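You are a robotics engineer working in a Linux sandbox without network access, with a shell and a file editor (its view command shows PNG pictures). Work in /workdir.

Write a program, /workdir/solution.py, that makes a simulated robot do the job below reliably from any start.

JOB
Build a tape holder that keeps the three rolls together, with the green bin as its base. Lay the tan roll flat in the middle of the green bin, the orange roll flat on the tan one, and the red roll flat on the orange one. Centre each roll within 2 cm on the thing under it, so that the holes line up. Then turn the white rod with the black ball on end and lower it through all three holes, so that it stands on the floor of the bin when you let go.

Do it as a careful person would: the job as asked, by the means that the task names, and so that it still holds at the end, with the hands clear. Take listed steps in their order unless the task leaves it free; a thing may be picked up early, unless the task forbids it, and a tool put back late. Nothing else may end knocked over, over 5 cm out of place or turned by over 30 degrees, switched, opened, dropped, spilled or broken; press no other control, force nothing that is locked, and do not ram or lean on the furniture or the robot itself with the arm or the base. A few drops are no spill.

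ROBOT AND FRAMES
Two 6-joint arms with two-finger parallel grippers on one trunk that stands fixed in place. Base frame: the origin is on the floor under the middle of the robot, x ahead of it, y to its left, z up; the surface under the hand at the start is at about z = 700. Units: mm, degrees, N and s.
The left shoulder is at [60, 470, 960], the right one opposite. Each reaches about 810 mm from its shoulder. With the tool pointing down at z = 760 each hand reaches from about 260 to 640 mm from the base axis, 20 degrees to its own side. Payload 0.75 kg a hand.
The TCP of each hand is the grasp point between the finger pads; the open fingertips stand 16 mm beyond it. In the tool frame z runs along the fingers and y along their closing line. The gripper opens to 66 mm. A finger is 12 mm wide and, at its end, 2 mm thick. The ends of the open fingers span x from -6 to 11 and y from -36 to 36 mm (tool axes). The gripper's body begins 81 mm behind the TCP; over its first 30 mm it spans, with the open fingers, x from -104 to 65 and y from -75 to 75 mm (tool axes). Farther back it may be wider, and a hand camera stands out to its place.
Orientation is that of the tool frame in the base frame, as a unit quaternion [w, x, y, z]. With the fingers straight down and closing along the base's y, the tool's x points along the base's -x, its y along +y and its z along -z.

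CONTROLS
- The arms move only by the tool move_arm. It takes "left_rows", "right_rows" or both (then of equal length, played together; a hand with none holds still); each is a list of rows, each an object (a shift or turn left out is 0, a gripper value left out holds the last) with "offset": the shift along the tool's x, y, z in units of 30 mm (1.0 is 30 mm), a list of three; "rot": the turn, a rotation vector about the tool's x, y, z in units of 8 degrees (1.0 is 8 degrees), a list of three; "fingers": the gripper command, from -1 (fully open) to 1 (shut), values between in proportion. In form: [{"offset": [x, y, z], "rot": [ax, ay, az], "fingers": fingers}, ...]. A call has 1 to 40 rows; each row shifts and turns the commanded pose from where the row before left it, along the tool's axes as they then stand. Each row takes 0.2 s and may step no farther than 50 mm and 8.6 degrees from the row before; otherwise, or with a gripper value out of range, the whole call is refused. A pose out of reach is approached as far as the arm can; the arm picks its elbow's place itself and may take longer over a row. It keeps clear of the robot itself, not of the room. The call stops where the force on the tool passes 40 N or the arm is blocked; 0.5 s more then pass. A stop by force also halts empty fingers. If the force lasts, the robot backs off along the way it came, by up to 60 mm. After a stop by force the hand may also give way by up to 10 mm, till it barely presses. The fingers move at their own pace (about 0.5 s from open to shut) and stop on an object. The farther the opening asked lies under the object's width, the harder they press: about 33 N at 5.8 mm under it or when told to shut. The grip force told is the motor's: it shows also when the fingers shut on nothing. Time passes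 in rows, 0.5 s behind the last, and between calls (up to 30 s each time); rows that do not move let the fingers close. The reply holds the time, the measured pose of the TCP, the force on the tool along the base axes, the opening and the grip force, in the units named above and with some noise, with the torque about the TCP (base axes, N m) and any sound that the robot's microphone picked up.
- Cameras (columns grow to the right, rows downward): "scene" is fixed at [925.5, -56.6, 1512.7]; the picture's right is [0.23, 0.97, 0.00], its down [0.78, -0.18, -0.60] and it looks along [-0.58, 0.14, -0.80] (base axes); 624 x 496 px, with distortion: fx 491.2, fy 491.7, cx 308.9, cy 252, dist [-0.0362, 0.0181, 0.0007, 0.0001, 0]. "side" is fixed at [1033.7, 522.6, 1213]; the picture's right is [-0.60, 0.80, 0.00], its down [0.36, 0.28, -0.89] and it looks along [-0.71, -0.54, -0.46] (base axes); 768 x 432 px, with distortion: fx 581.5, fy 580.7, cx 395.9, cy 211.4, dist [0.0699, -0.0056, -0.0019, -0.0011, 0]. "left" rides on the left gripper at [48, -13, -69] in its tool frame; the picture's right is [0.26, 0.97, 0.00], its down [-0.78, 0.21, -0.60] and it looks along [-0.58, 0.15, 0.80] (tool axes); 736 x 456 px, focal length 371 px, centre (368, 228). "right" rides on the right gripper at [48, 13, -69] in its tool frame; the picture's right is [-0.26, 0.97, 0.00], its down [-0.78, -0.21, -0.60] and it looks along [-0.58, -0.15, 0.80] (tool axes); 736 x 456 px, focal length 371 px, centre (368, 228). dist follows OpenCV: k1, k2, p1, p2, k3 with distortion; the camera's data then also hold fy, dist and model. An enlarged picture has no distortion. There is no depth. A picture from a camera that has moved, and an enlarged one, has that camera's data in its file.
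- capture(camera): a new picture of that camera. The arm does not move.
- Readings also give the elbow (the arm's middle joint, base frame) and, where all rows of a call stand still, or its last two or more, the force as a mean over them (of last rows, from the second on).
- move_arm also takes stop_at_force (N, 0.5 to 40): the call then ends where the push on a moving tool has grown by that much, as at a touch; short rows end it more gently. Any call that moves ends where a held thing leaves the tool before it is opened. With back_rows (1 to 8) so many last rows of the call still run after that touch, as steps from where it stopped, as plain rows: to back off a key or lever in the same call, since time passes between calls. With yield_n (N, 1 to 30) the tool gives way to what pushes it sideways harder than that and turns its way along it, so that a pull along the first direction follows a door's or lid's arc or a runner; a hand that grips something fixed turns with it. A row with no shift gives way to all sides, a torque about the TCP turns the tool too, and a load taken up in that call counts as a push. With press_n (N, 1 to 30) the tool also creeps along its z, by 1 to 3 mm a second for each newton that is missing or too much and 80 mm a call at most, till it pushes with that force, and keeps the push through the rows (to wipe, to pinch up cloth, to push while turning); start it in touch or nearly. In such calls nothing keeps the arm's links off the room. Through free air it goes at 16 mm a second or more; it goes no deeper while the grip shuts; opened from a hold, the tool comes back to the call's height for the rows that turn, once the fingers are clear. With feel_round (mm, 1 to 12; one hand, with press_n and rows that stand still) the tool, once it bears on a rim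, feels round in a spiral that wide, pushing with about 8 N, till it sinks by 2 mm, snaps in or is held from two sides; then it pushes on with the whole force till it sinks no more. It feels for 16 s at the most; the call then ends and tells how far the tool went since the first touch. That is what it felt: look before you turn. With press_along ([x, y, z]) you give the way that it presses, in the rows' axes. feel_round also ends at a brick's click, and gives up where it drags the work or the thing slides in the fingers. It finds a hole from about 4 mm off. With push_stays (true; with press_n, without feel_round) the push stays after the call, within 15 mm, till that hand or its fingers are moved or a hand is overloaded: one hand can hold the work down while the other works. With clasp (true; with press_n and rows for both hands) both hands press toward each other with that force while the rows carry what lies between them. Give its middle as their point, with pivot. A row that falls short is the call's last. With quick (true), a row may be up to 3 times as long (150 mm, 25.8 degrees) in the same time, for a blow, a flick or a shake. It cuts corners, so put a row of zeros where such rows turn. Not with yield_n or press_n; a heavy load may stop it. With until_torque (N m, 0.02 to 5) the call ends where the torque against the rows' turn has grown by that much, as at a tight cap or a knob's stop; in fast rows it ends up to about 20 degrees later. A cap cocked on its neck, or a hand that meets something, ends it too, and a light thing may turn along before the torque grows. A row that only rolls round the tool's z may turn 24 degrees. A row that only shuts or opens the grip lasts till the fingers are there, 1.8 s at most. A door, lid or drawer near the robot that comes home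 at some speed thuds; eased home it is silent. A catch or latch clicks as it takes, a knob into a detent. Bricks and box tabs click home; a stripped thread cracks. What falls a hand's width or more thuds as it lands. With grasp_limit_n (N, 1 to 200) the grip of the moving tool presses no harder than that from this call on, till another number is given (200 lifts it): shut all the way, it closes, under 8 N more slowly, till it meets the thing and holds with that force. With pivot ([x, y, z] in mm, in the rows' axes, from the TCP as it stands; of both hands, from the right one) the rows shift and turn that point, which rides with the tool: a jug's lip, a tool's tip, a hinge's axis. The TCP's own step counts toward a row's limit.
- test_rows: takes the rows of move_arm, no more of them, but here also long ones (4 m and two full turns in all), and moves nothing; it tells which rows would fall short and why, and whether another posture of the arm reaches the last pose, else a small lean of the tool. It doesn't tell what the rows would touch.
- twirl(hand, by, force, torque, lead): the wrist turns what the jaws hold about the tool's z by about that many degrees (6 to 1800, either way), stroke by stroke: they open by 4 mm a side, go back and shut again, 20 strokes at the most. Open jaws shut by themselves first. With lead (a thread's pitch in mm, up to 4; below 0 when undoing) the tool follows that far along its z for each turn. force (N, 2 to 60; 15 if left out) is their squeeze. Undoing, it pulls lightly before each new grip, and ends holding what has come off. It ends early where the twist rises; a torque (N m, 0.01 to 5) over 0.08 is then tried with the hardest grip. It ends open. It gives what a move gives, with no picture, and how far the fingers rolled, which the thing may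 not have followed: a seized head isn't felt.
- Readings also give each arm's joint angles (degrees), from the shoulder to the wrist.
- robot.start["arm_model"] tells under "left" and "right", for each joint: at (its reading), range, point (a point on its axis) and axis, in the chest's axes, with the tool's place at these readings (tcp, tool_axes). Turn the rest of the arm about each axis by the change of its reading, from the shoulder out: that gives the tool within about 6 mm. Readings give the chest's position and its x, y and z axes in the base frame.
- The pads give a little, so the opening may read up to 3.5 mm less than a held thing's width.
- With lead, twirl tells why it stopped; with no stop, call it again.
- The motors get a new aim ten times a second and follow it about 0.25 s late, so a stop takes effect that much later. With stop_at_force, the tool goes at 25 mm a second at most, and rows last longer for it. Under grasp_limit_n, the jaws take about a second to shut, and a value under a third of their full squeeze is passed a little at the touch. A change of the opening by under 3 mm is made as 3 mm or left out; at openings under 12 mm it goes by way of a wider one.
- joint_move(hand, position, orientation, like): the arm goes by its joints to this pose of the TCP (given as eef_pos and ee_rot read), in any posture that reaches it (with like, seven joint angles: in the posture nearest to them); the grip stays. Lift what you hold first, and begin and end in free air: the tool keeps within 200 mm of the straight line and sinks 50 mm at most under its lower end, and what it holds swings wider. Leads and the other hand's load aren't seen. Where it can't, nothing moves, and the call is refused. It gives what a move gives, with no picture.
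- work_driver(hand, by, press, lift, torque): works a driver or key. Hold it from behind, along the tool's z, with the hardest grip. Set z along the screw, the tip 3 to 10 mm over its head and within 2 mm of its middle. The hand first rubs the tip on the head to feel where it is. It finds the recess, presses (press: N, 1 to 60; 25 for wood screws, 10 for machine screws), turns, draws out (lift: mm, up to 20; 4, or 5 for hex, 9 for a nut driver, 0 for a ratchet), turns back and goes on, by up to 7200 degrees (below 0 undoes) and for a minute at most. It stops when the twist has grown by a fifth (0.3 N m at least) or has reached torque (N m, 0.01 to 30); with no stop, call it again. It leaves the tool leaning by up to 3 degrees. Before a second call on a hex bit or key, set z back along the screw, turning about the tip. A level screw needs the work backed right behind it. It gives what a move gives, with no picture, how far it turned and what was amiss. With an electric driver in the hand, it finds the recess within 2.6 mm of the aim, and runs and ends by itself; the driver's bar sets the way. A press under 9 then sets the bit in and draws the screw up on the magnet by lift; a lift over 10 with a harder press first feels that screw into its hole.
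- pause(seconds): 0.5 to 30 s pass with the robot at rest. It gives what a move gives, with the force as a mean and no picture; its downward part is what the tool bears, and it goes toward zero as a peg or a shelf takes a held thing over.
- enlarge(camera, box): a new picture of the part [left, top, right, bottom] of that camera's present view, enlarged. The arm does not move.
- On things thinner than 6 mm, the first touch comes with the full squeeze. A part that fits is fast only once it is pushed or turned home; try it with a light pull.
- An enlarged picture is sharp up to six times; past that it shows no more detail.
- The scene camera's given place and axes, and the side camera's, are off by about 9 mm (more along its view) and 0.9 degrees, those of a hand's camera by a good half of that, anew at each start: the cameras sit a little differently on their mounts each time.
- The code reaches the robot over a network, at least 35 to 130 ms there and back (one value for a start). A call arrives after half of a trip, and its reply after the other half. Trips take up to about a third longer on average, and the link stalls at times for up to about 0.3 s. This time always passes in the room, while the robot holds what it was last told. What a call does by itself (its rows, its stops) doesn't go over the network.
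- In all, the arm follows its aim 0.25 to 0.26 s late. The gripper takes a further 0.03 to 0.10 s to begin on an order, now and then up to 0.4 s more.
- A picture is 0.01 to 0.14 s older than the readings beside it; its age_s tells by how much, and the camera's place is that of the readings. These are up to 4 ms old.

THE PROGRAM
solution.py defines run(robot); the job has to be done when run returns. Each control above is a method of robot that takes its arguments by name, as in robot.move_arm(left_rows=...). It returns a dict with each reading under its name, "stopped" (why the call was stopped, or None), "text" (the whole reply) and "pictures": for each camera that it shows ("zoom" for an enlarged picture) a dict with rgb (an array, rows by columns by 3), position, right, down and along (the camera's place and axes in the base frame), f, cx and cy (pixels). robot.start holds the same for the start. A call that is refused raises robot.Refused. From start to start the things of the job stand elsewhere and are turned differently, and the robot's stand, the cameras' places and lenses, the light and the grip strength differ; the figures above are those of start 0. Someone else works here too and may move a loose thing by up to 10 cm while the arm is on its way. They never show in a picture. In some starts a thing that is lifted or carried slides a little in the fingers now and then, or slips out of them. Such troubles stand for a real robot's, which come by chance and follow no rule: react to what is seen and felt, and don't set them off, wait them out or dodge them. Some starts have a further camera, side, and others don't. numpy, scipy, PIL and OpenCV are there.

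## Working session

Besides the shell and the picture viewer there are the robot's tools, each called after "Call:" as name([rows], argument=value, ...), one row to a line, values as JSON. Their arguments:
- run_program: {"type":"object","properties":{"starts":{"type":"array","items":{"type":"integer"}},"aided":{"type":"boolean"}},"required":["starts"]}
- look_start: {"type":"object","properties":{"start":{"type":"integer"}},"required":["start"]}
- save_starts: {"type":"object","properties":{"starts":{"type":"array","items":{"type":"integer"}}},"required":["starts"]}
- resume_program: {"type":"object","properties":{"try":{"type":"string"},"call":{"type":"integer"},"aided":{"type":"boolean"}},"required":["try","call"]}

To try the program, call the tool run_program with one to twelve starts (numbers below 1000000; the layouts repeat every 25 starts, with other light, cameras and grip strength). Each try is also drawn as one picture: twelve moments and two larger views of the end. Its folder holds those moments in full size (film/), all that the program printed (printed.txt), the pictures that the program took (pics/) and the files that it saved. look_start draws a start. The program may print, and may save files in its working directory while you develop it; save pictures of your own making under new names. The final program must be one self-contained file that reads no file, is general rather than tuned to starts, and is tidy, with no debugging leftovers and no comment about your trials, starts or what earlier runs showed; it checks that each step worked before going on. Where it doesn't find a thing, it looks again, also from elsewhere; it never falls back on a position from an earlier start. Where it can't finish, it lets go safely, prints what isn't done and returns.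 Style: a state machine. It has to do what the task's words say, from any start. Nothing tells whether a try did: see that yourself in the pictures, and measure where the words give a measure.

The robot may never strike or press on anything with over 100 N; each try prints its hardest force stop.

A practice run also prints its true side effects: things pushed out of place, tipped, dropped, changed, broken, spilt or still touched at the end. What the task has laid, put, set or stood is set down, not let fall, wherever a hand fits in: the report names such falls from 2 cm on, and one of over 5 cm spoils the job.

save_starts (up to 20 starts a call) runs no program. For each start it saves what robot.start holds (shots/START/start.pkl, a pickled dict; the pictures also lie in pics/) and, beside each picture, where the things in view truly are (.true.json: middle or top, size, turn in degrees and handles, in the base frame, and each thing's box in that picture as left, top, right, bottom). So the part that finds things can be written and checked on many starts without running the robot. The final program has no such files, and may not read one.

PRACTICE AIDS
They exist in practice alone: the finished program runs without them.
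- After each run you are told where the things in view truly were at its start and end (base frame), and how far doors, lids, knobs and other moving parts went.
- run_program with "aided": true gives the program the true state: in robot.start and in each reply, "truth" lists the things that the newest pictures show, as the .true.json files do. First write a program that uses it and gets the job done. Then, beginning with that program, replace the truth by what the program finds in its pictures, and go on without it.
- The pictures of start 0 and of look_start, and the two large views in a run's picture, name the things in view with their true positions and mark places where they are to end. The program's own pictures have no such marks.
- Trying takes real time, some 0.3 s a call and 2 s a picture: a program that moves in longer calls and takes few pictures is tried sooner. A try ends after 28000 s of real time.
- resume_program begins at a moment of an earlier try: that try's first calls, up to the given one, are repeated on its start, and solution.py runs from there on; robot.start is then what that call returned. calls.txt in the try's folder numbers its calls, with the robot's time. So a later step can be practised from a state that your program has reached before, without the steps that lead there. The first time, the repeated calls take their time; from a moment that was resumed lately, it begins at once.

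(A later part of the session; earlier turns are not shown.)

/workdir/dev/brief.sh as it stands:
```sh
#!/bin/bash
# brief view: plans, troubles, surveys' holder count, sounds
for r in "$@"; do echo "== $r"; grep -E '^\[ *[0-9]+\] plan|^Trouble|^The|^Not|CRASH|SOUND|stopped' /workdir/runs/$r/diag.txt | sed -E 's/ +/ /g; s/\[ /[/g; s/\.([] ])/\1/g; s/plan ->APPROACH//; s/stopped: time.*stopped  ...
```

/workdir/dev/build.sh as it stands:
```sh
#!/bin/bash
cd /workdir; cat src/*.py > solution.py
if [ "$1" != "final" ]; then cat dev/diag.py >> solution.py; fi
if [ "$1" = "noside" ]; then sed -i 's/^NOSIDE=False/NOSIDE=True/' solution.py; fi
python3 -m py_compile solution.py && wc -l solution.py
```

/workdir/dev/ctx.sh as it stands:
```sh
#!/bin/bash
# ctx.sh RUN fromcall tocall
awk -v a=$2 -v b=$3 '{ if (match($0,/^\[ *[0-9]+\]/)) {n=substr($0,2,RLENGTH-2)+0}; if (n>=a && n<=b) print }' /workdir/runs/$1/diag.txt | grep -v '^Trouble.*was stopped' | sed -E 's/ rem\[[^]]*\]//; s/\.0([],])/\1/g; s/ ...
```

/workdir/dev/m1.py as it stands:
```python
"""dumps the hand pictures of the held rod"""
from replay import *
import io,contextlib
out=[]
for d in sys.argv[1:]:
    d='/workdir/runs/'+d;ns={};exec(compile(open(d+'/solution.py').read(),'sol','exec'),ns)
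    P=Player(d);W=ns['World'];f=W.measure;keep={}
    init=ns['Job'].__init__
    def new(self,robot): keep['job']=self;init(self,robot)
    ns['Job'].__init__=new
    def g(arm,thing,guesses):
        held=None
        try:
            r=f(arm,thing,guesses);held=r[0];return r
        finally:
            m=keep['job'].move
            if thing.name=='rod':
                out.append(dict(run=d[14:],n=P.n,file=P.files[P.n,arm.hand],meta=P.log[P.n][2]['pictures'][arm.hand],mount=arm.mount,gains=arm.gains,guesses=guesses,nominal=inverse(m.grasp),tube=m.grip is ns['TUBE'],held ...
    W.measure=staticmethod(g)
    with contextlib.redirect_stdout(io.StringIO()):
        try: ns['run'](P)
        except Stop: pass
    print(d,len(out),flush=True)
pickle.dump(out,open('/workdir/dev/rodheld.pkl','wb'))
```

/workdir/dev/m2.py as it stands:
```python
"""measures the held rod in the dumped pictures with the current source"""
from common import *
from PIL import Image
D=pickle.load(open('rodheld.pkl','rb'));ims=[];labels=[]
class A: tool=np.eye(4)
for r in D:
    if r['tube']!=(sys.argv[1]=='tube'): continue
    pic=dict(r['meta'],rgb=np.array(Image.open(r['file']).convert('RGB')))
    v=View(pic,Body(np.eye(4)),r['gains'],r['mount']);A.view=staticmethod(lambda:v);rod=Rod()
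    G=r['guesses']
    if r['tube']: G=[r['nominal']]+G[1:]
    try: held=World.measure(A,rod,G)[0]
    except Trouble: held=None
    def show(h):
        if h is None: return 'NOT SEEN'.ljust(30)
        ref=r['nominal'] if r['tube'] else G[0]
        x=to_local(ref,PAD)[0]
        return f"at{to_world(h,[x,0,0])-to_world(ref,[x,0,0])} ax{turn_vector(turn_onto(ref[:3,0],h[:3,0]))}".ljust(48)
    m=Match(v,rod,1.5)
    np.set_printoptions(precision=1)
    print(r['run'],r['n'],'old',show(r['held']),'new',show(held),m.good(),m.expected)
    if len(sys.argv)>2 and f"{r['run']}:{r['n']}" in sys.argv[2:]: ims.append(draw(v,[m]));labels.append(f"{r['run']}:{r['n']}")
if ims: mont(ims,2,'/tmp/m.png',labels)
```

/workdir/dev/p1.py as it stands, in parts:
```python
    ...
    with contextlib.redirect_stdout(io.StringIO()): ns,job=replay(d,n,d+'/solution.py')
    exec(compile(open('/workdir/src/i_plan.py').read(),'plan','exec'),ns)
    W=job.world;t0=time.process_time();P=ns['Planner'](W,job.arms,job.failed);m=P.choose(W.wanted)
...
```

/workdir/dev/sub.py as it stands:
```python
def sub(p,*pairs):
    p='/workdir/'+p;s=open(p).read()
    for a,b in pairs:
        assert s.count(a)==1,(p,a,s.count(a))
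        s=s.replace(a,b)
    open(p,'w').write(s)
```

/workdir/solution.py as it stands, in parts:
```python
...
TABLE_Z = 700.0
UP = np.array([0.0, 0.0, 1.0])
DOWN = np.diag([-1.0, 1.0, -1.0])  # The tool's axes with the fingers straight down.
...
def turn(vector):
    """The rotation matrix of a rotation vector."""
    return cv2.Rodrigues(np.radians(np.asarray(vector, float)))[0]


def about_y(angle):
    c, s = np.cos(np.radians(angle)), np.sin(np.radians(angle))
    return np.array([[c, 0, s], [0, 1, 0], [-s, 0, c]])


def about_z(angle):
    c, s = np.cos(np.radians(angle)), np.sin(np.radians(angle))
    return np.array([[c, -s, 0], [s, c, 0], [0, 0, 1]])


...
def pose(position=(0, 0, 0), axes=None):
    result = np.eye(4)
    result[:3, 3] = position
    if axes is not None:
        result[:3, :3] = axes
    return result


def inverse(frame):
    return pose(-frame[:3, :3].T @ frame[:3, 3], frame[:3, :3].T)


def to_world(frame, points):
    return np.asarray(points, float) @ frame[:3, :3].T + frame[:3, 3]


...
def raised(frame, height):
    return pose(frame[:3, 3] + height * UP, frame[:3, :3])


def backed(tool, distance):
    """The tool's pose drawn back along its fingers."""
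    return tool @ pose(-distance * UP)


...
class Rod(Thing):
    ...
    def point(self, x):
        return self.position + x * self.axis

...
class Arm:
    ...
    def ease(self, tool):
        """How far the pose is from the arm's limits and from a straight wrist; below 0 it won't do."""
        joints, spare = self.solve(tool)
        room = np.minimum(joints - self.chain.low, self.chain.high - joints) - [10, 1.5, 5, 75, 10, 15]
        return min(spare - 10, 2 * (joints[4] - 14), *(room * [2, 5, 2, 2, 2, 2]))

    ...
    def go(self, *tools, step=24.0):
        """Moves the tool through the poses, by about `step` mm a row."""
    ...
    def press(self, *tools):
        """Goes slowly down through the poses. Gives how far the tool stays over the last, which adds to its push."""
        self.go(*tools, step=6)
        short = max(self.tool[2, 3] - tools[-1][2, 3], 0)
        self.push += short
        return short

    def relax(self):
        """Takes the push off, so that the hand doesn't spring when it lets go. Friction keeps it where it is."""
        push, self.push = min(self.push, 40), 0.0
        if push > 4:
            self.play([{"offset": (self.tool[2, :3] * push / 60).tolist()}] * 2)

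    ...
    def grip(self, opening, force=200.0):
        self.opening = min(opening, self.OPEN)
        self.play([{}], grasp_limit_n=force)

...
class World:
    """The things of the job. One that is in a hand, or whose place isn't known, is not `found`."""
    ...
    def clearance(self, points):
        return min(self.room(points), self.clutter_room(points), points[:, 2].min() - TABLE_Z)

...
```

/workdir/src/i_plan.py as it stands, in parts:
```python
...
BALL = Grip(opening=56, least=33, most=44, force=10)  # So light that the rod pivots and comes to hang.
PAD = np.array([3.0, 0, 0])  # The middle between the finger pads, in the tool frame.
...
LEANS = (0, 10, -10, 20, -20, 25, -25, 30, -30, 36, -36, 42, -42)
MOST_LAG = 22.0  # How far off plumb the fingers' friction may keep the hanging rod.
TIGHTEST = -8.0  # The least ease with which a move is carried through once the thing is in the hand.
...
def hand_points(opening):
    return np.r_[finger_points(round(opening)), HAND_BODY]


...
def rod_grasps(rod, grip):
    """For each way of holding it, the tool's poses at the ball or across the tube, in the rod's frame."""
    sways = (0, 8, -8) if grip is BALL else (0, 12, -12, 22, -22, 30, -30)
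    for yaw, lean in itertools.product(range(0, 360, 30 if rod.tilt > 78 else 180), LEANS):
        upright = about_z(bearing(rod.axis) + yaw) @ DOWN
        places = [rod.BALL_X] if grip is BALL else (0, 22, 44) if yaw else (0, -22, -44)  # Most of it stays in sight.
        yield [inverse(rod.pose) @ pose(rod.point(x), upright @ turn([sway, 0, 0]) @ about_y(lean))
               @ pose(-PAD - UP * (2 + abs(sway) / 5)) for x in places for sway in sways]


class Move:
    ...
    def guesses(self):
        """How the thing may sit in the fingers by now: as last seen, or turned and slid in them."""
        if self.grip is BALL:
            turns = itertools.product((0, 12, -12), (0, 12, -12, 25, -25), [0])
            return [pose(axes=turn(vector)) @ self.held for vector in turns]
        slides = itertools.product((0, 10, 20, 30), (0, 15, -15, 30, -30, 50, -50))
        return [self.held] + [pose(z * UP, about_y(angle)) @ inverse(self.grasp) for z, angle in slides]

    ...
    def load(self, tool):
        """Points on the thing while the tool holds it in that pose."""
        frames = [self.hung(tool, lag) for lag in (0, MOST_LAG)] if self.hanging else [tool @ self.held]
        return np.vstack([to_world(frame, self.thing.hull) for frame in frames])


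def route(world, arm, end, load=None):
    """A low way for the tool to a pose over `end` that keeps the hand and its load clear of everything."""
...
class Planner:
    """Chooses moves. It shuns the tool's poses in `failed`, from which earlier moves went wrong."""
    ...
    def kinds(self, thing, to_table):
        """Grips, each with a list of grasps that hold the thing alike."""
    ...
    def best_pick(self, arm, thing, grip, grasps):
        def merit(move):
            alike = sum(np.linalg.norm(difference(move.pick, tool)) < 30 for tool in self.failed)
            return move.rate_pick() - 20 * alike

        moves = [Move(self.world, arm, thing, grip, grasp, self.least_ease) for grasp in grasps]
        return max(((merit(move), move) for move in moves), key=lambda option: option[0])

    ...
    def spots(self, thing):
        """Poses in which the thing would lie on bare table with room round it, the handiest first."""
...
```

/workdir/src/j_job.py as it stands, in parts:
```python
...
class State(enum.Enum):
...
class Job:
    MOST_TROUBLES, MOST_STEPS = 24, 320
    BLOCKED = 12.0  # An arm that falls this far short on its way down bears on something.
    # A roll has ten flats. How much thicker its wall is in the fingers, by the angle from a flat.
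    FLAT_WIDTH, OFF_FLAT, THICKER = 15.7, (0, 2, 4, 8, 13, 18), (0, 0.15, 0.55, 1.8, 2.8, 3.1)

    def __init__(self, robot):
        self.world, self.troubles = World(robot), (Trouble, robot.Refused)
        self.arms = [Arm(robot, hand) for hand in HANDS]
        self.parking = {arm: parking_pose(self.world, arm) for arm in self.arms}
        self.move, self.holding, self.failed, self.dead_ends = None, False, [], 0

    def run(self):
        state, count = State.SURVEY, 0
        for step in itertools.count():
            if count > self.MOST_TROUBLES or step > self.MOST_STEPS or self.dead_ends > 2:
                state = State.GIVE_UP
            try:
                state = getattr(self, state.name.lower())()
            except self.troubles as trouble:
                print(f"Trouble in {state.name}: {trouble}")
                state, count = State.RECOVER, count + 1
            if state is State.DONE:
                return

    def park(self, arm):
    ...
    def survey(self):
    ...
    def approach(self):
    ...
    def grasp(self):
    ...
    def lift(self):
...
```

```bash
cd /workdir && dev/brief.sh 023_start100 023_start105 023_start106 023_start107 023_start108 023_start101; for s in runs/023_*; do echo $s $(grep -E 'release' $s/diag.txt | grep -oE 'inbin\[[^]]*\]' | tail -4 | tr -s ' ' | tr '\n' ' '); done
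```

```text
== 023_start100
[16]  tan roll left pick[416 -116 0 0]
 stopped in row 4 (left hand): the held thing left the tool; the commanded pose is now the measured one
Trouble in LIFT: the left arm was stopped in row 4 (left hand): the held thing left the tool; the commanded pose is now the measur
[46]  tan roll left pick[417 -116 -0 0]
[102]  orange roll left pick[624 -141 -0 20]
 stopped in row 5 (left hand): the held thing left the tool; the commanded pose is now the measured one
Trouble in CARRY: the left arm was stopped in row 5 (left hand): the held thing left the tool; the commanded pose is now the measu
[133]  orange roll left pick[612 -151 -0 20]
[191]  red roll right pick[643 150 -0 25]
[249]  rod left pick[526 -76 -0 -0]
 stopped in row 6 (left hand): the held thing left the tool; the commanded pose is now the measured one
Trouble in LIFT: the left arm was stopped in row 6 (left hand): the held thing left the tool; the commanded pose is now the measur
[271]  rod left pick[522 -76 0 0]
The tape holder is built.
== 023_start105
[18]  tan roll left pick[345 -73 -0 -0]
 stopped in row 5 (left hand): the held thing left the tool; the commanded pose is now the measured one
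Trouble in CARRY: the left arm was stopped in row 5 (left hand): the held thing left the tool; the commanded pose is now the measu
[44]  tan roll left pick[360 -116 -0 0]
[92]  orange roll right spot [316 -72] pick[435 131 0 -0]
[134]  orange roll left pick[559 120 -0 -0]
[185]  red roll right spot [364 -72] pick[561 -14 -0 -0]
[235]  red roll left pick[578 117 0 10]
[283]  rod left pick[496 -137 -8 20]
The tape holder is built.
== 023_start106
[16]  tan roll left pick[385 53 0 0]
[55]  orange roll right pick[377 -48 0 -0]
[102]  red roll right pick[560 -39 0 -0]
[145]  rod left pick[598 -154 -0 10]
Trouble in UPEND: the rod isn't seen in the fingers
The tape holder is built.
== 023_start107
[20]  tan roll left pick[423 138 0 10]
[69]  orange roll right pick[377 -54 0 -0]
[78]  orange roll right pick[368 -40 -0 0]
[132]  red roll right pick[590 -133 -0 10]
[137]  red roll right pick[592 137 -0 10]
Trouble in APPROACH: the right hand's camera doesn't show the red roll where it was
[161]  red roll right pick[668 -153 -0 30]
[210]  rod left pick[603 70 -8 -25]
The tape holder is built.
== 023_start108
[19]  tan roll left pick[472 69 -0 0]
[70]  orange roll right pick[491 -39 -0 -20]
Trouble in APPROACH: the right hand's camera doesn't show the orange roll where it was
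[95]  orange roll right pick[484 -65 0 20]
[143]  red roll right pick[563 140 -0 20]
[188]  rod left spot [556 264] pick[597 77 -12 -10]
[235]  rod left pick[551 -107 0 10]
The tape holder is built.
== 023_start101
[18]  tan roll left pick[341 88 0 0]
Trouble in APPROACH: the left hand's camera doesn't show the tan roll where it was
[39]  tan roll left pick[432 70 0 -0]
[82]  orange roll right pick[440 -35 -0 -0]
[127]  red roll right pick[561 -18 -0 -0]
[170]  rod left pick[535 16 0 -0]
The tape holder is built.
runs/023_start100 inbin[-0.2 -2.2 0. ] inbin[-3.3 -2.4 49. ] inbin[-2. -3. 98.] inbin[-3. -3.4 76. ]
runs/023_start101 inbin[-3. -2. 0.] inbin[-5. 3. 49.] inbin[-4. -1. 98.] inbin[-4. -2. 76.]
runs/023_start102 inbin[ 1.2 -0.8 0. ] inbin[-2.8 -1.5 49. ] inbin[-1. -0.2 98. ] inbin[ 2.1 -0.6 76. ]
runs/023_start103 inbin[-0.7 2.1 0. ] inbin[-1. 0.1 49. ] inbin[ 0.2 2. 98. ] inbin[ 0.1 1. 76. ]
runs/023_start104 inbin[-0. -2.2 0. ] inbin[-0.4 1.3 49. ] inbin[ 0.5 0.9 98. ] inbin[ 1.8 5.8 76. ]
runs/023_start105 inbin[-2. 0.3 49. ] inbin[127.4 137.6 -6. ] inbin[-2.1 -0.7 98. ] inbin[-1.5 -3.8 76. ]
runs/023_start106 inbin[1. 1. 0.] inbin[ 1. 2. 49.] inbin[ 0. 1. 98.] inbin[ 1. 1. 76.]
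runs/023_start107 inbin[-0. -2. 0.] inbin[ 0. 0. 49.] inbin[-0. -1. 98.] inbin[-0. -1. 76.]
runs/023_start108 inbin[-0. -1. 49.] inbin[ 0. 2. 98.] inbin[-208. 116. -9.] inbin[-0. -1. 76.]
runs/023_start109 inbin[-0.9 1.1 49. ] inbin[-175.4 -66. -6. ] inbin[-1. 0.1 98. ] inbin[-3.9 1.3 76. ]
runs/023_start110 inbin[ 2.3 -1.9 49. ] inbin[ 2.2 -0.5 98. ] inbin[163.9 228. -9. ] inbin[ 1.4 0.1 76. ]
runs/023_start111 inbin[ 0. -2. 0.] inbin[ 1.1 -3. 49. ] inbin[-0.9 -2. 98. ] inbin[-5.9 -4.2 76. ]
```

```bash
cd /workdir && dev/ctx.sh 023_start101 18 45 | cut -c1-230; dev/ctx.sh 023_start107 130 162 | cut -c1-230;  dev/ctx.sh 023_start108 70 96 | cut -c1-230; dev/ctx.sh 023_start106 145 185 | cut -c1-230
```

```text
[18] survey ->PLAN gauge[0.6 -8.9] tan[0.8 0.3 0] orange[-0.7 0.1 -0] red MISSING rod[0.5 -0.7 -0] holder 1
[18] plan ->APPROACH tan roll left pick[341 88 0 0]
[28] approach->TROUBLE w44.1 tool[345.7 277.2 776.4] off[1.3 -0.7 0.3 -3 -0.3 -1.8] true[412 306 724] tilt0 est-true[-99.2 0.5 0] tilt0.0
Trouble in APPROACH: the left hand's camera doesn't show the tan roll where it was
[28] recover ->WITHDRAW w44.1 tool[345.7 277.2 776.4] true[412 306 724] tilt0 est-true[-99.2 0.5 0] tilt0.0
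[30] withdraw->SURVEY w44.1 tool[345.4 277.1 825.2] true[412 306 724] tilt0 est-true[-99.2 0.5 0] tilt0.0
[39] survey ->PLAN gauge[0.5 0.7] tan[1.3 -0.4 0] orange[-0.9 0.5 -0] red[-0.7 -0.9 0] rod[0.8 -0.3 -0] holder 1
[39] plan ->APPROACH tan roll left pick[432 70 0 -0]
[132] survey ->PLAN gauge[-2 -2.2] tan[-0.9 0.1 0.3] orange[0.6 0.1 0.3] red[1.4 0.2 0] rod[0.2 0.4 0] holder 3
[132] plan ->APPROACH red roll right pick[590 -133 -0 10]
[137] approach->PLAN w44.0 tool[597.4 -264.4 819.3] off[1.3 1.1 -1.9 -2.9 1.1 -4.6] true[636 -235 724] tilt0 est-true[0.7 0.6 0] tilt0.0
[137] plan ->APPROACH red roll right pick[592 137 -0 10]
[150] approach->TROUBLE w44.0 tool[591.9 -227.6 781.4] off[1.5 1 -1.8 -3.1 0.4 -4.1] true[690 -188 724] tilt0 est-true[-53.2 -46.4 0] tilt0.0
Trouble in APPROACH: the right hand's camera doesn't show the red roll where it was
[150] recover ->WITHDRAW w44.0 tool[591.9 -227.6 781.4] true[690 -188 724] tilt0 est-true[-53.2 -46.4 0] tilt0.0
[152] withdraw->SURVEY w44.0 tool[587.7 -235.7 829] true[690 -188 724] tilt0 est-true[-53.2 -46.4 0] tilt0.0
[161] survey ->PLAN gauge[-2 -2.2] tan[-0.9 0.1 0.3] orange[0.6 0.1 0.3] red[0.9 1.2 0] rod[0.2 0.4 0] holder 3
[161] plan ->APPROACH red roll right pick[668 -153 -0 30]
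[70] survey ->PLAN gauge[-0.7 4.7] tan[0.1 -0.4 0.3] orange[0.9 -0.1 0] red[0.7 0.1 0] rod[0.2 -0.2 0] holder 2
[70] plan ->APPROACH orange roll right pick[491 -39 -0 -20]
[82] approach->TROUBLE w44.1 tool[474.1 -228.2 787] off[0.4 -1.2 2 -1 -3.3 -1.8] true[470 -141 725] tilt0 est-true[-32.3 -57 0] tilt0.0
Trouble in APPROACH: the right hand's camera doesn't show the orange roll where it was
[82] recover ->WITHDRAW w44.1 tool[474.1 -228.2 787] true[470 -141 725] tilt0 est-true[-32.3 -57 0] tilt0.0
[84] withdraw->SURVEY w44.1 tool[467 -242.7 832.6] true[470 -141 725] tilt0 est-true[-32.3 -57 0] tilt0.0
[95] survey ->PLAN gauge[-0.6 4.7] tan[0.1 -0.4 0.3] orange[0.5 -0.6 0] red[0.8 0 0] rod[0.3 0 0] holder 2
[95] plan ->APPROACH orange roll right pick[484 -65 0 20]
[145] survey ->PLAN gauge[-1.5 -1.5] tan[-1.1 -0.5 0.3] orange[0.2 -1.3 0.3] red[0.3 -0.7 0.3] rod[-1.1 0.6 0] holder 4
[145] plan ->APPROACH rod left pick[598 -154 -0 10]
[151] approach->GRASP w55.7 tool[534.4 115.1 766.5] off[-1.4 -0.3 -0.2 4.1 -0.7 -2.6] true[502 178 721] tilt0 est-true[-0.4 -0 0] tilt0.0
[155] grasp ->LIFT w39.6 tool[539.8 104.8 726.5] true[502 178 721] tilt0 est-true[-0.4 -0 0] tilt0.0
[156] lift ->UPEND w38.5 tool[499 179.6 906.1] true[500 186 817] tilt90 est-true[1.6 -8 -96] tilt0.0 hang20 ball[3 0 2]
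[159] upend ->TROUBLE w38.3 tool[511.9 173.1 922] true[526 159 835] tilt106 est-true[-4.9 -2.8 6.5] tilt79.0 at[541 -149 0 35] hang24 ball[3 0 2]
Trouble in UPEND: the rod isn't seen in the fingers
[160] recover ->UPEND w37.6 tool[511.9 173.3 922.2] true[526 159 835] tilt105 est-true[-4.9 -2.8 6.5] tilt79.0 hang24 ball[3 0 2]
[166] upend ->CARRY w37.6 tool[510.4 173.9 921.9] true[529 154 836] tilt110 est-true[-1.7 -1.4 -1.7] tilt68.4 at[539 -150 0 45] hang24 ball[-10.3 1.8 5.4]
[171] carry ->ALIGN w37.6 tool[342.4 1.1 1078.8] true[343 6 989] tilt90 est-true[184.3 146.6 -154.7] tilt68.4 at[547 -149 -6 24] hang24 ball[-10.3 1.8 5.4]
[178] align ->LOWER w37.6 tool[340.9 0.5 1061.5] true[338 10 972] tilt90 est-true[0.1 -1.6 -0.1] tilt89.2 inbin[0 1 242] ph-18.0 hang24 ball[-9.4 1.5 4.5]
```

```bash
cd /workdir/dev && python3 m1.py 023_start106 && python3 m2.py ball 023_start106:159 023_start106:163 023_start106:165 023_start106:172| cut -c1-140; cp /tmp/m.png /tmp/m1.png
```

```text
/workdir/runs/023_start106 9
023_start106 159 old NOT SEEN                       new NOT SEEN                       4 64
023_start106 163 old at[-11.7   0.4   2.5] ax[9.7 9.8 4.4]            new at[-11.7   0.4   2.5] ax[9.7 9.8 4.4]            54 102
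023_start106 165 old at[-3.5  2.1 -0.2] ax[ 1.  10.6  1.6]            new at[-3.5  2.1 -0.2] ax[ 1.  10.6  1.6]            56 91
023_start106 172 old at[ 0.2 -0.1 -0.2] ax[0.4 0.1 0.2]               new at[ 0.2 -0.1 -0.2] ax[0.4 0.1 0.2]               60 71
023_start106 176 old at[-0.1  0.   0.1] ax[0.2 0.1 0.1]               new at[-0.1  0.   0.1] ax[0.2 0.1 0.1]               69 73
023_start106 180 old at[-0.7  0.1  0.7] ax[0.3 0.3 0.2]               new at[-0.7  0.1  0.7] ax[0.3 0.3 0.2]               71 74
023_start106 184 old at[-0.3  0.1  0.2] ax[0.2 0.2 0.1]               new at[-0.3  0.1  0.2] ax[0.2 0.2 0.1]               69 75
023_start106 188 old at[-0.2  0.1  0.2] ax[0.2 0.1 0.1]               new at[-0.2  0.1  0.2] ax[0.2 0.1 0.1]               70 75
023_start106 193 old at[-0.5  0.2  0.9] ax[ 0.3 -1.4 -0. ]            new at[-0.5  0.2  0.9] ax[ 0.3 -1.4 -0. ]            52 56
```

View /tmp/m1.png

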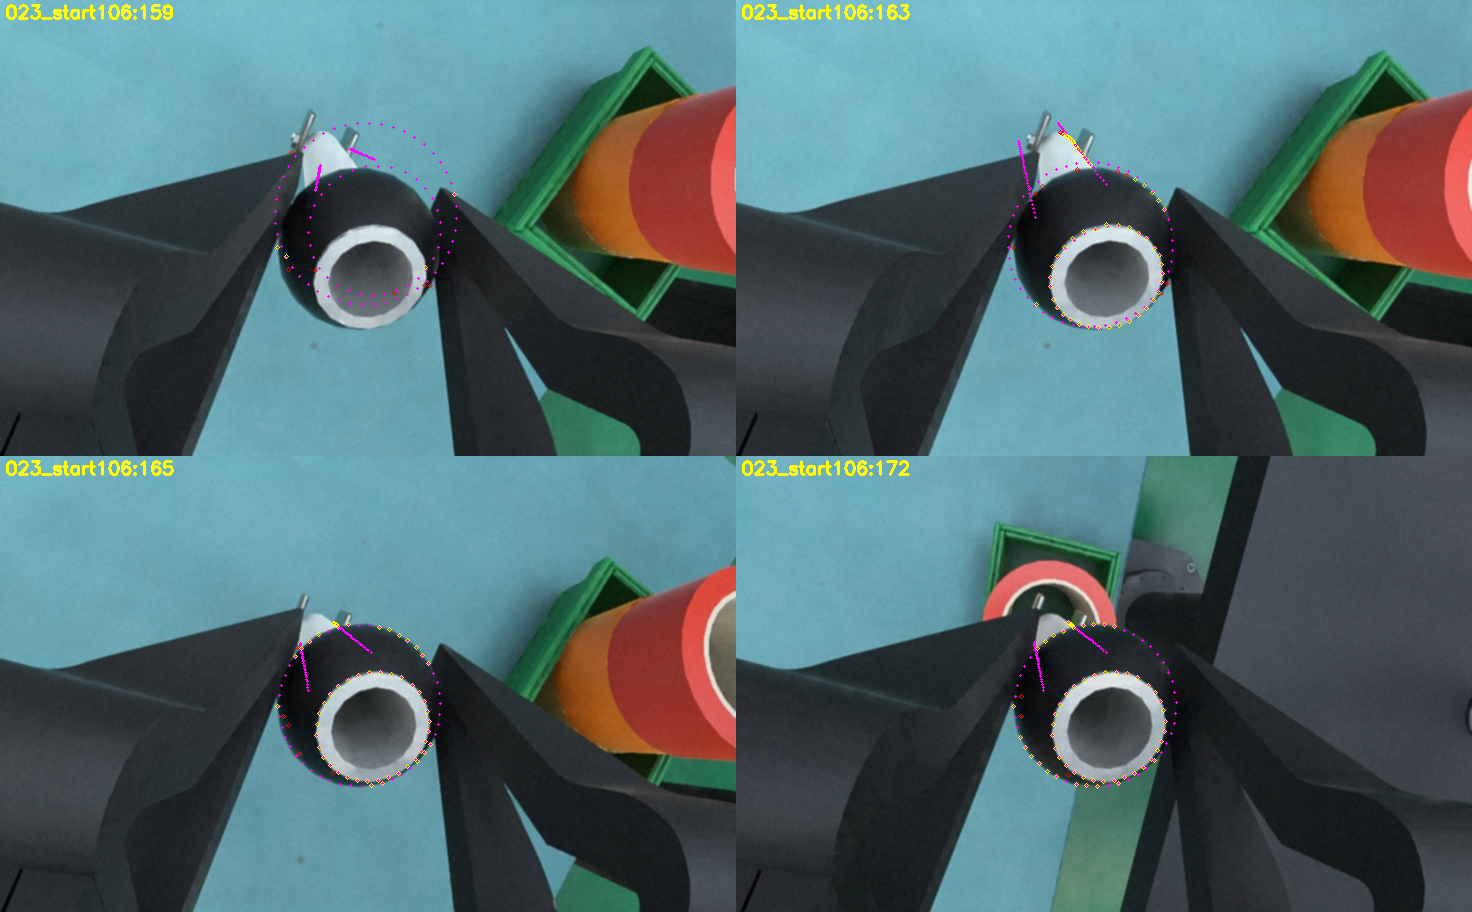

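```bash
cd /workdir && cat > /tmp/e5.py <<'EOF'
import sys,os;sys.path.insert(0,'/workdir/dev')
from sub import sub
os.chdir('/workdir')
sub('src/i_plan.py',
("""            turns = itertools.product((0, 12, -12), (0, 12, -12, 25, -25), [0])
            return [pose(axes=turn(vector)) @ self.held for vector in turns]
""","""            turns = itertools.product((0, 12, -12), (0, 12, -12, 25, -25), [0])
            return [pose(slide, turn(vector)) @ self.held for vector in turns for slide in ((0, 0, 0), (-8, 0, 4))]
"""),
("""        places = [rod.BALL_X] if grip is BALL else (0, 22, 44) if yaw else (0, -22, -44)  # Most of it stays in sight.
        yield [inverse(rod.pose) @ pose(rod.point(x), upright @ turn([sway, 0, 0]) @ about_y(lean))
               @ pose(-PAD - UP * (2 + abs(sway) / 5)) for x in places for sway in sways]
""","""        places = [rod.BALL_X] if grip is BALL else (0, 22, 44) if yaw else (0, -22, -44)  # Most of it stays in sight.
        yield [inverse(rod.pose) @ pose(rod.point(x), upright @ turn([sway, 0, 0]) @ about_y(lean))
               @ pose(-PAD - [BALL_CREEP * (grip is BALL), 0, 2 + abs(sway) / 5]) for x in places for sway in sways]
"""),
("""MOST_LAG = 22.0""","""BALL_CREEP = 2.0  # Allowance for the ball's creeping toward the tool's -x as the rod pivots.
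MOST_LAG = 22.0"""))
sub('src/j_job.py',
("""        self.world, self.troubles = World(robot), (Trouble, robot.Refused)
""","""        self.world, self.troubles = World(robot), (Trouble, robot.Refused, ValueError, cv2.error)
"""))
EOF
python3 /tmp/e5.py; cat > dev/scene_edge.py <<'EOF'

# ================= practice scene: stands the tan roll on its edge first
_job_run=Job.run
def _scene(self):
    W=self.world;self.survey();thing=W.rolls[0]
    for _ in range(4):
        P=Planner(W,self.arms,self.failed);P.most_lean,P.least_ease=0,16
        self.move=max((P.best_pick(a,thing,*k) for a in self.arms for k in P.kinds(thing,True)),key=lambda o:o[0])[1]
        m=self.move;m.spot=thing.pose.copy()
        try:
            if self.approach() is State.GRASP: break
        except Trouble: self.survey()
    self.grasp();self.lift();a=m.arm;best=None
    for spot in P.spots(thing)[:60]:
        for yaw in range(0,360,15):
            for s in (1,-1):
                axes=about_z(yaw)@DOWN@turn([s*80,0,0])
                tool=pose(np.r_[spot[:2,3],TABLE_Z+59]-axes@m.held[:3,3],axes)
                if tool[2,3]<TABLE_Z+70: continue
                e=min(a.ease(tool),a.ease(raised(tool,40)),a.ease(backed(tool,45)))
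                if e<5: continue
                r=W.clearance(to_world(tool,hand_points(40)))
                v=min(e,20)+min(r,20)
                if r>10 and (best is None or v>best[0]): best=v,tool
    tool=best[1]
    a.go(*route(W,a,raised(tool,25),m.load));a.press(tool);a.press(tool);a.relax();a.grip(40);a.go(backed(a.tool,50),step=8);a.go(raised(a.tool,80))
    thing.found=False;self.holding=False;self.move=None
    print('The scene is set')
    _job_run(self)
Job.run=_scene
EOF
dev/build.sh && cat dev/scene_edge.py >> solution.py && python3 -m py_compile solution.py
```

```text
2067 solution.py
```

Call:
run_program(starts=[2,11], aided=true)

```text
start 2: the program ran to its end; ended at 2039 s after 836 calls; force stops 0; side effects: pk tape on the floor; pk tape was dropped, not set down; picture: runs/024_start2/film.png
truly, at the start (base frame, mm): tape roll middle [379.0, 184.0, 724.0], turned -48.0 degrees; first green parts bin top [368.0, -39.0, 706.0], turned -102.0 degrees; marking tape roll middle [367.0, -300.0, 725.0], turned -89.0 degrees; warning tape roll middle [625.0, -288.0, 724.0], turned 0.0 degrees; downrod middle [569.0, 204.0, 721.0], turned 153.0 degrees; parts bin middle [368.0, -39.0, 730.0], turned -102.0 degrees
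truly, at the end (base frame, mm): tape roll middle [244.0, 1086.0, 24.0], turned -161.0 degrees; first green parts bin top [368.0, -39.0, 706.0], turned -102.0 degrees; marking tape roll middle [367.0, -300.0, 725.0], turned -89.0 degrees; warning tape roll middle [625.0, -288.0, 724.0], turned 0.0 degrees; downrod middle [569.0, 204.0, 721.0], turned 153.0 degrees
n roll where it was
Trouble in APPROACH: the left hand's camera doesn't show the tan roll where it was
Trouble in APPROACH: the left hand's camera doesn't show the tan roll where it was
Trouble in APPROACH: the left hand's camera doesn't show the tan roll where it was
Trouble in APPROACH: the left hand's camera doesn't show the tan roll where it was
Trouble in APPROACH: the left hand's camera doesn't show the tan roll where it was
Trouble in APPROACH: the left hand's camera doesn't show the tan roll where it was
Trouble in APPROACH: the left hand's camera doesn't show the tan roll where it was
Trouble in APPROACH: the left hand's camera doesn't show the tan roll where it was
Trouble in APPROACH: the left hand's camera doesn't show the tan roll where it was
Trouble in APPROACH: the left hand's camera doesn't show the tan roll where it was
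Not in place: tan roll, orange roll, red roll, rod
cpu 899 s True

start 11: the program ran to its end; ended at 307 s after 246 calls; force stops 0; side effects: none; picture: runs/024_start11/film.png
truly, at the start (base frame, mm): tape roll middle [344.0, 288.0, 724.0], turned 106.0 degrees; first green parts bin top [344.0, 70.0, 706.0], turned -91.0 degrees; marking tape roll middle [418.0, -220.0, 725.0], turned -14.0 degrees; warning tape roll middle [552.0, -67.0, 724.0], turned -175.0 degrees; downrod middle [571.0, 242.0, 721.0], turned -92.0 degrees; parts bin middle [344.0, 70.0, 730.0], turned -91.0 degrees
truly, at the end (base frame, mm): tape roll middle [336.0, 69.0, 730.0], turned 16.0 degrees; first green parts bin top [338.0, 68.0, 706.0], turned -92.0 degrees; marking tape roll middle [336.0, 71.0, 779.0], turned -129.0 degrees; warning tape roll middle [337.0, 69.0, 828.0], turned -143.0 degrees; downrod middle [336.0, 76.0, 806.0], turned 139.0 degrees
The scene is set
The tape holder is built.
cpu 55 s True
```

```bash
cd /workdir && dev/build.sh && head -50 runs/024_start2/diag.txt | sed -E 's/ +/ /g' | cut -c1-210; dev/brief.sh 024_start11
```

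```text
2067 solution.py
[ 19] survey ->PLAN gauge[ 5.3 -4. ] green[0. 0. 0.] tan[-1.5 0. 0. ] orange[ 1.8 -0.3 0. ] red[1.9 1.5 0. ] rod[-1.3 1.5 0. ] holder 1
[ 30] approach->GRASP w44.0 tool[420.7 177. 776.4] off[-1.1 0.3 -0.1 3.7 0.1 -0.8] rem[ 0.1 -0.2 0. ] true[379.0, 184.0, 724.0] tilt0 est-true[-1.5 -0. 0. ] tilt0.0
 probe w18.8 phase18.0
 probe w15.8 phase0.4
[ 38] grasp ->LIFT w15.8 tool[418.2 164. 731.7] true[380.0, 184.0, 724.0] tilt0 est-true[-2.5 -0. 0. ] tilt0.0 phase0.4
[ 40] lift ->CARRY w15.8 tool[414.9 166.4 760.8] true[376.0, 186.0, 753.0] tilt0 est-true[-0.9 0.6 0.8] tilt0.7 held[ 2.6 44.5 7.1] ax[ -0.6 -0.3 -57.3]
The scene is set
[ 53] survey ->PLAN gauge[-1.2 -1. ] green[0. 0. 0.] tan MISSING orange[ 1.8 -0.2 0. ] red[1.8 1.5 0. ] rod[-1.3 1.7 0. ] holder 1
[ 53] plan ->SEARCH 
[ 70] search ->PLAN 
[ 70] plan ->TROUBLE 
Trouble in PLAN: no hand can get at the tan roll
[ 70] recover ->SURVEY 
[ 74] survey ->PLAN gauge[-1.2 -1. ] green[0. 0. 0.] tan MISSING orange[ 1.8 -0.2 0. ] red[1.8 1.5 0. ] rod[-1.3 1.7 0. ] holder 1
[ 74] plan ->SEARCH 
[ 91] search ->PLAN 
[ 91] plan ->APPROACH tan roll left spot [556. 432.] pick[515. -91. -0. 14.] opening 44
[ 99] approach->TROUBLE w44.0 tool[577.2 491.6 846. ] off[-1.1 0.2 -0.1 3.9 0.1 -0.9] rem[-0. -0. -0.] true[244.0, 1086.0, 24.0] tilt0 est-true[ 285.2 -623.5 719.9] tilt24.1
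Trouble in APPROACH: the left hand's camera doesn't show the tan roll where it was
[ 99] recover ->WITHDRAW w44.0 tool[577.2 491.6 846. ] true[244.0, 1086.0, 24.0] tilt0 est-true[ 285.2 -623.5 719.9] tilt24.1
[101] withdraw->SURVEY w44.0 tool[577.1 504.8 890.4] true[244.0, 1086.0, 24.0] tilt0 est-true[ 285.2 -623.5 719.9] tilt24.1
[107] survey ->PLAN gauge[-1.2 -1. ] green[0. 0. 0.] tan MISSING orange[ 1.8 -0.2 0. ] red[1.8 1.5 0. ] rod[-1.3 1.7 0. ] holder 1
[107] plan ->SEARCH 
[124] search ->PLAN 
[124] plan ->APPROACH tan roll left pick[560. 56. -0. 0.] opening 44
[132] approach->TROUBLE w44.0 tool[610.5 577.6 840. ] off[-1.1 0.2 -0.1 3.9 0.1 -0.9] rem[-0. -0. -0.] true[244.0, 1086.0, 24.0] tilt0 est-true[ 330.9 -536.6 700. ] tilt0.0
Trouble in APPROACH: the left hand's camera doesn't show the tan roll where it was
[132] recover ->WITHDRAW w44.0 tool[610.5 577.6 840. ] true[244.0, 1086.0, 24.0] tilt0 est-true[ 330.9 -536.6 700. ] tilt0.0
[134] withdraw->SURVEY w44.0 tool[609.3 577.4 887.8] true[244.0, 1086.0, 24.0] tilt0 est-true[ 330.9 -536.6 700. ] tilt0.0
[138] survey ->PLAN gauge[-1.2 -1. ] green[0. 0. 0.] tan MISSING orange[ 1.8 -0.2 0. ] red[1.8 1.5 0. ] rod[-1.3 1.7 0. ] holder 1
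[138] plan ->SEARCH 
[155] search ->PLAN 
[155] plan ->APPROACH tan roll left spot [532. 432.] pick[450. 16. 5. 18.] opening 44
[163] approach->TROUBLE w44.0 tool[543. 454.5 883.1] off[-1.1 0.2 -0.1 3.9 0.1 -0.9] rem[-0. -0. -0.] true[244.0, 1086.0, 24.0] tilt0 est-true[ 265.6 -584.4 737.2] tilt38.5
Trouble in APPROACH: the left hand's camera doesn't show the tan roll where it was
[163] recover ->WITHDRAW w44.0 tool[543. 454.5 883.1] true[244.0, 1086.0, 24.0] tilt0 est-true[ 265.6 -584.4 737.2] tilt38.5
[165] withdraw->SURVEY w44.0 tool[560.4 453.2 930.6] true[244.0, 1086.0, 24.0] tilt0 est-true[ 265.6 -584.4 737.2] tilt38.5
[171] survey ->PLAN gauge[-1.2 -1. ] green[0. 0. 0.] tan MISSING orange[ 1.8 -0.2 0. ] red[1.8 1.5 0. ] rod[-1.3 1.7 0. ] holder 1
[171] plan ->SEARCH 
[188] search ->PLAN 
[188] plan ->APPROACH tan roll left spot [556. 432.] pick[427. -90. -0. 15.] opening 44
[198] approach->TROUBLE w44.0 tool[485.1 500.5 860.3] off[-1.1 0.2 -0.1 3.9 0.1 -0.9] rem[-0. -0. -0.] true[244.0, 1086.0, 24.0] tilt0 est-true[ 286.7 -620.8 718.8] tilt24.6
Trouble in APPROACH: the left hand's camera doesn't show the tan roll where it was
[198] recover ->WITHDRAW w44.0 tool[485.1 500.5 860.3] true[244.0, 1086.0, 24.0] tilt0 est-true[ 286.7 -620.8 718.8] tilt24.6
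[200] withdraw->SURVEY w44.0 tool[485.9 511.9 906.2] true[244.0, 1086.0, 24.0] tilt0 est-true[ 286.7 -620.8 718.8] tilt24.6
[206] survey ->PLAN gauge[-1.2 -1. ] green[0. 0. 0.] tan MISSING orange[ 1.8 -0.2 0. ] red[1.8 1.5 0. ] rod[-1.3 1.7 0. ] holder 1
[206] plan ->SEARCH 
[223] search ->PLAN 
[223] plan ->APPROACH tan roll left spot [508. 408.] pick[462. 31. 2. 16.] opening 44
[231] approach->TROUBLE w44.0 tool[549.8 462. 872.6] off[-1.1 0.2 -0.1 3.9 0.1 -0.9] rem[-0. -0. -0.] true[244.0, 1086.0, 24.0] tilt0 est-true[ 292.5 -567.1 727.1] tilt25.7
== 024_start11
The scene is set
[54]  tan roll left pick[528 -108 -0 0]
[103]  orange roll right pick[475 -61 0 0]
[150]  red roll right pick[598 -133 0 10]
[193]  rod left pick[593 -99 8 -0]
The tape holder is built.
```

View /workdir/runs/024_start11/film.png

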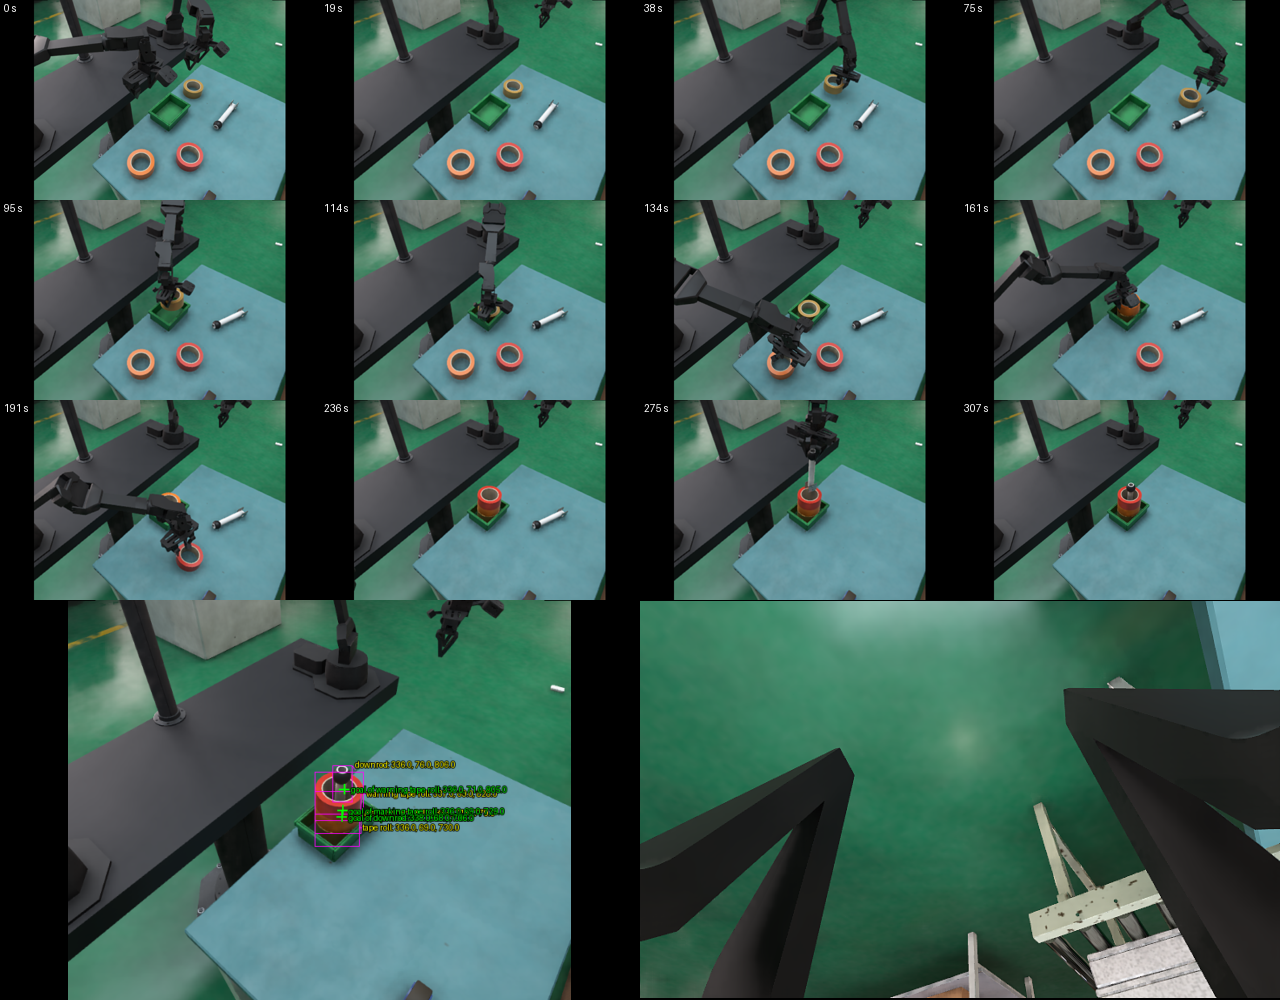

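```bash
cd /workdir/dev && cat f2.py | head -30; python3 - <<'EOF'
import pickle,numpy as np
for r in ('024_start2','024_start11'):
    L=pickle.load(open(f'/workdir/runs/{r}/log.pkl','rb'));print(r)
    for n,(name,kw,rep) in enumerate(L[:56]):
        if n<34 or not isinstance(rep,dict): continue
        t=[t for t in rep.get('truth') or [] if t['name']=='tape roll']
        print(n,name,rep.get('time'),rep.get('left_eef_pos'),rep.get('left_width'),[(q['centre'],q['tilt']) for q in t],rep.get('stopped'))
EOF
python3 v2.py 024_start2 54 124 'tan' | awk '{print}' | grep -E '^(58|62|66|70|79|83|87|91|112|116|120|124) ' | sort -s -n -k1,1 | awk '{k=$1; c[k]++; if (c[k]<=3) print}' | cut -c1-140
```

```text
from replay import *
d='/workdir/runs/'+sys.argv[1];L=pickle.load(open(d+'/log.pkl','rb'));T={}
for n in range(0,int(sys.argv[3])+1):
    name,kw,r=L[n]
    if isinstance(r,dict): T.update({NAMES.get(t['name']):t for t in r.get('truth') or []})
    if name=='move_arm' and n>=int(sys.argv[2]):
        h='left' if 'left_rows' in kw else 'right'
        s=qpose(r,h)[:3,:3]@np.sum([x.get('offset',[0,0,0]) for x in kw[h+'_rows']],0)*30
        print(n,h[0],len(kw[h+'_rows']),'cmd',s.round(),'pos',r[h+'_eef_pos'],'F',np.round(r[h+'_force']),'w',r[h+'_width'],r['stopped'] and r['stopped'][:50] or '',*[f"{k}{[int(x) for x in T[k]['centre']]}t{T[k]['tilt']}y{T[k]['yaw']:.0f}" for k in sys.argv[4:]])
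024_start2
34 move_arm 39.1 [421.6, 177.4, 731.3] 44.0 [([379.0, 184.0, 724.0], 0)] None
35 move_arm 40.5 [421.2, 177.2, 731.9] 18.8 [([376.0, 185.0, 725.0], 1)] None
36 move_arm 41.3 [421.0, 176.9, 732.0] 34.8 [([377.0, 184.0, 724.0], 0)] None
37 move_arm 44.1 [419.1, 163.7, 733.6] 34.8 [([377.0, 184.0, 724.0], 0)] None
38 move_arm 45.0 [419.0, 163.6, 733.4] 15.8 [([380.0, 184.0, 724.0], 0)] None
39 move_arm 46.4 [415.3, 165.7, 762.5] 15.8 [([376.0, 186.0, 753.0], 0)] None
40 capture None None None [([376.0, 186.0, 753.0], 0)] None
41 move_arm 55.8 [407.6, 316.8, 844.0] 15.8 [([397.0, 311.0, 796.0], 80)] None
42 move_arm 57.7 [407.0, 317.6, 810.8] 15.8 [([396.0, 311.0, 763.0], 80)] None
43 move_arm 58.7 [408.1, 317.6, 807.6] 15.8 [([397.0, 312.0, 760.0], 80)] None
44 move_arm 59.7 [408.3, 317.7, 807.2] 40.0 [([400.0, 320.0, 753.0], 89)] None
45 move_arm 61.9 [404.7, 367.1, 813.8] 40.3 [([395.0, 373.0, 756.0], 81)] None
46 move_arm 63.4 [404.2, 369.1, 896.9] 40.3 [([396.0, 375.0, 838.0], 81)] None
47 move_arm 70.6 [160.7, 719.3, 999.3] 66.0 [([244.0, 1086.0, 24.0], 0)] None
48 enlarge None None None [([244.0, 1086.0, 24.0], 0)] None
49 enlarge None None None [([244.0, 1086.0, 24.0], 0)] None
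50 capture None None None [([244.0, 1086.0, 24.0], 0)] None
51 capture None None None [([244.0, 1086.0, 24.0], 0)] None
52 enlarge None None None [([244.0, 1086.0, 24.0], 0)] None
53 enlarge None None None [([244.0, 1086.0, 24.0], 0)] None
54 move_arm 84.7 [339.4, 361.3, 985.3] 66.0 [([244.0, 1086.0, 24.0], 0)] None
55 capture None None None [([244.0, 1086.0, 24.0], 0)] None
024_start11
34 move_arm 36.6 [385.2, 296.0, 728.1] 15.6 [([342.0, 292.0, 725.0], 1)] None
35 move_arm 38.1 [386.0, 295.8, 760.7] 15.6 [([343.0, 291.0, 758.0], 2)] None
36 capture None None None [([343.0, 291.0, 758.0], 2)] None
37 move_arm 48.9 [450.7, 307.6, 832.8] 15.6 [([461.0, 320.0, 798.0], 75)] None
38 move_arm 50.4 [455.5, 306.9, 828.4] 15.6 [([466.0, 316.0, 793.0], 80)] None
39 move_arm 52.4 [454.0, 306.6, 794.9] 15.6 [([465.0, 315.0, 760.0], 81)] None
40 move_arm 53.5 [455.2, 307.9, 794.1] 15.6 [([466.0, 316.0, 759.0], 80)] None
41 move_arm 54.6 [455.3, 308.8, 794.5] 40.0 [([468.0, 326.0, 753.0], 89)] None
42 move_arm 56.8 [455.2, 356.2, 801.7] 40.0 [([466.0, 378.0, 757.0], 81)] None
43 move_arm 58.5 [456.7, 357.3, 881.4] 40.0 [([466.0, 379.0, 837.0], 81)] None
44 move_arm 64.1 [314.8, 563.7, 1000.2] 66.0 [([534.0, 359.0, 724.0], 180)] None
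45 enlarge None None None [([534.0, 359.0, 724.0], 180)] None
46 enlarge None None None [([534.0, 359.0, 724.0], 180)] None
47 capture None None None [([534.0, 359.0, 724.0], 180)] None
48 capture None None None [([534.0, 359.0, 724.0], 180)] None
49 enlarge None None None [([534.0, 359.0, 724.0], 180)] None
50 enlarge None None None [([534.0, 359.0, 724.0], 180)] None
51 enlarge None None None [([534.0, 359.0, 724.0], 180)] None
52 enlarge None None None [([534.0, 359.0, 724.0], 180)] None
53 enlarge None None None [([534.0, 359.0, 724.0], 180)] None
54 enlarge None None None [([534.0, 359.0, 724.0], 180)] None
55 move_arm 74.6 [579.7, 360.9, 814.3] 44.0 [([534.0, 359.0, 724.0], 180)] None
70 [528. 548. 724.] -> [539.9 554.3 724. ] yaw 0.0 [(15, 42, 0.5)] (16, 8, 4, 2)
70 [456. 520. 724.] -> [437.3 516.1 724. ] yaw -0.0 [(12, 169, 0.6)] (16, 8, 4, 2)
70 [536. 520. 724.] -> [542.9 553.8 724. ] yaw 0.3 [(15, 41, 0.5)] (16, 8, 4, 2)
91 [532. 536. 724.] -> [542.1 554.  724. ] yaw -0.3 [(16, 41, 0.5)] (16, 8, 4, 2)
91 [456. 512. 724.] -> [437.5 507.5 724. ] yaw -0.0 [(10, 172, 0.6)] (16, 8, 4, 2)
91 [456. 484. 724.] -> [438.7 476.4 724. ] yaw -0.0 [(11, 181, 0.6)] (16, 8, 4, 2)
124 [528. 532. 724.] -> [539.  553.7 724. ] yaw -0.0 [(17, 51, 0.5)] (16, 8, 4, 2)
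124 [556. 548. 724.] -> [575.7 553.8 724. ] yaw -0.0 [(18, 31, 0.5)] (16, 8, 4, 2)
124 [456. 544. 724.] -> [436.3 538.2 724. ] yaw -0.0 [(9, 172, 0.5)] (16, 8, 4, 2)
```

```bash
cd /workdir && cat > /tmp/e6.py <<'EOF'
import sys,os;sys.path.insert(0,'/workdir/dev')
from sub import sub
os.chdir('/workdir')
sub('src/j_job.py',
("""    MOST_TROUBLES, MOST_STEPS = 24, 320
""","""    MOST_VISITS = collections.defaultdict(lambda: 70, {State.SEARCH: 6, State.RECOVER: 24})
"""),
("""        state, count = State.SURVEY, 0
        for step in itertools.count():
            if count > self.MOST_TROUBLES or step > self.MOST_STEPS or self.dead_ends > 2:
                state = State.GIVE_UP
""","""        state, visits = State.SURVEY, collections.Counter()
        while state is not State.DONE:
            visits[state] += 1
            if visits[state] > self.MOST_VISITS[state] or self.dead_ends > 2:
                state = State.GIVE_UP
"""),
("""                state, count = State.RECOVER, count + 1
            if state is State.DONE:
                return
""","""                state = State.RECOVER
"""))
sub('dev/scene_edge.py',
("turn([s*80,0,0])","turn([s*88,0,0])"),
("TABLE_Z+59]","TABLE_Z+55]"),
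("a.grip(40);a.go(backed(a.tool,50),step=8)","a.grip(50);a.go(backed(a.tool,55),step=8)"),
("a.ease(backed(tool,45))","a.ease(backed(tool,55))"),
("if r>10 and","if r>6 and"))
EOF
python3 /tmp/e6.py; dev/build.sh && cat dev/scene_edge.py >> solution.py && python3 -m py_compile solution.py
```

```text
2066 solution.py
```

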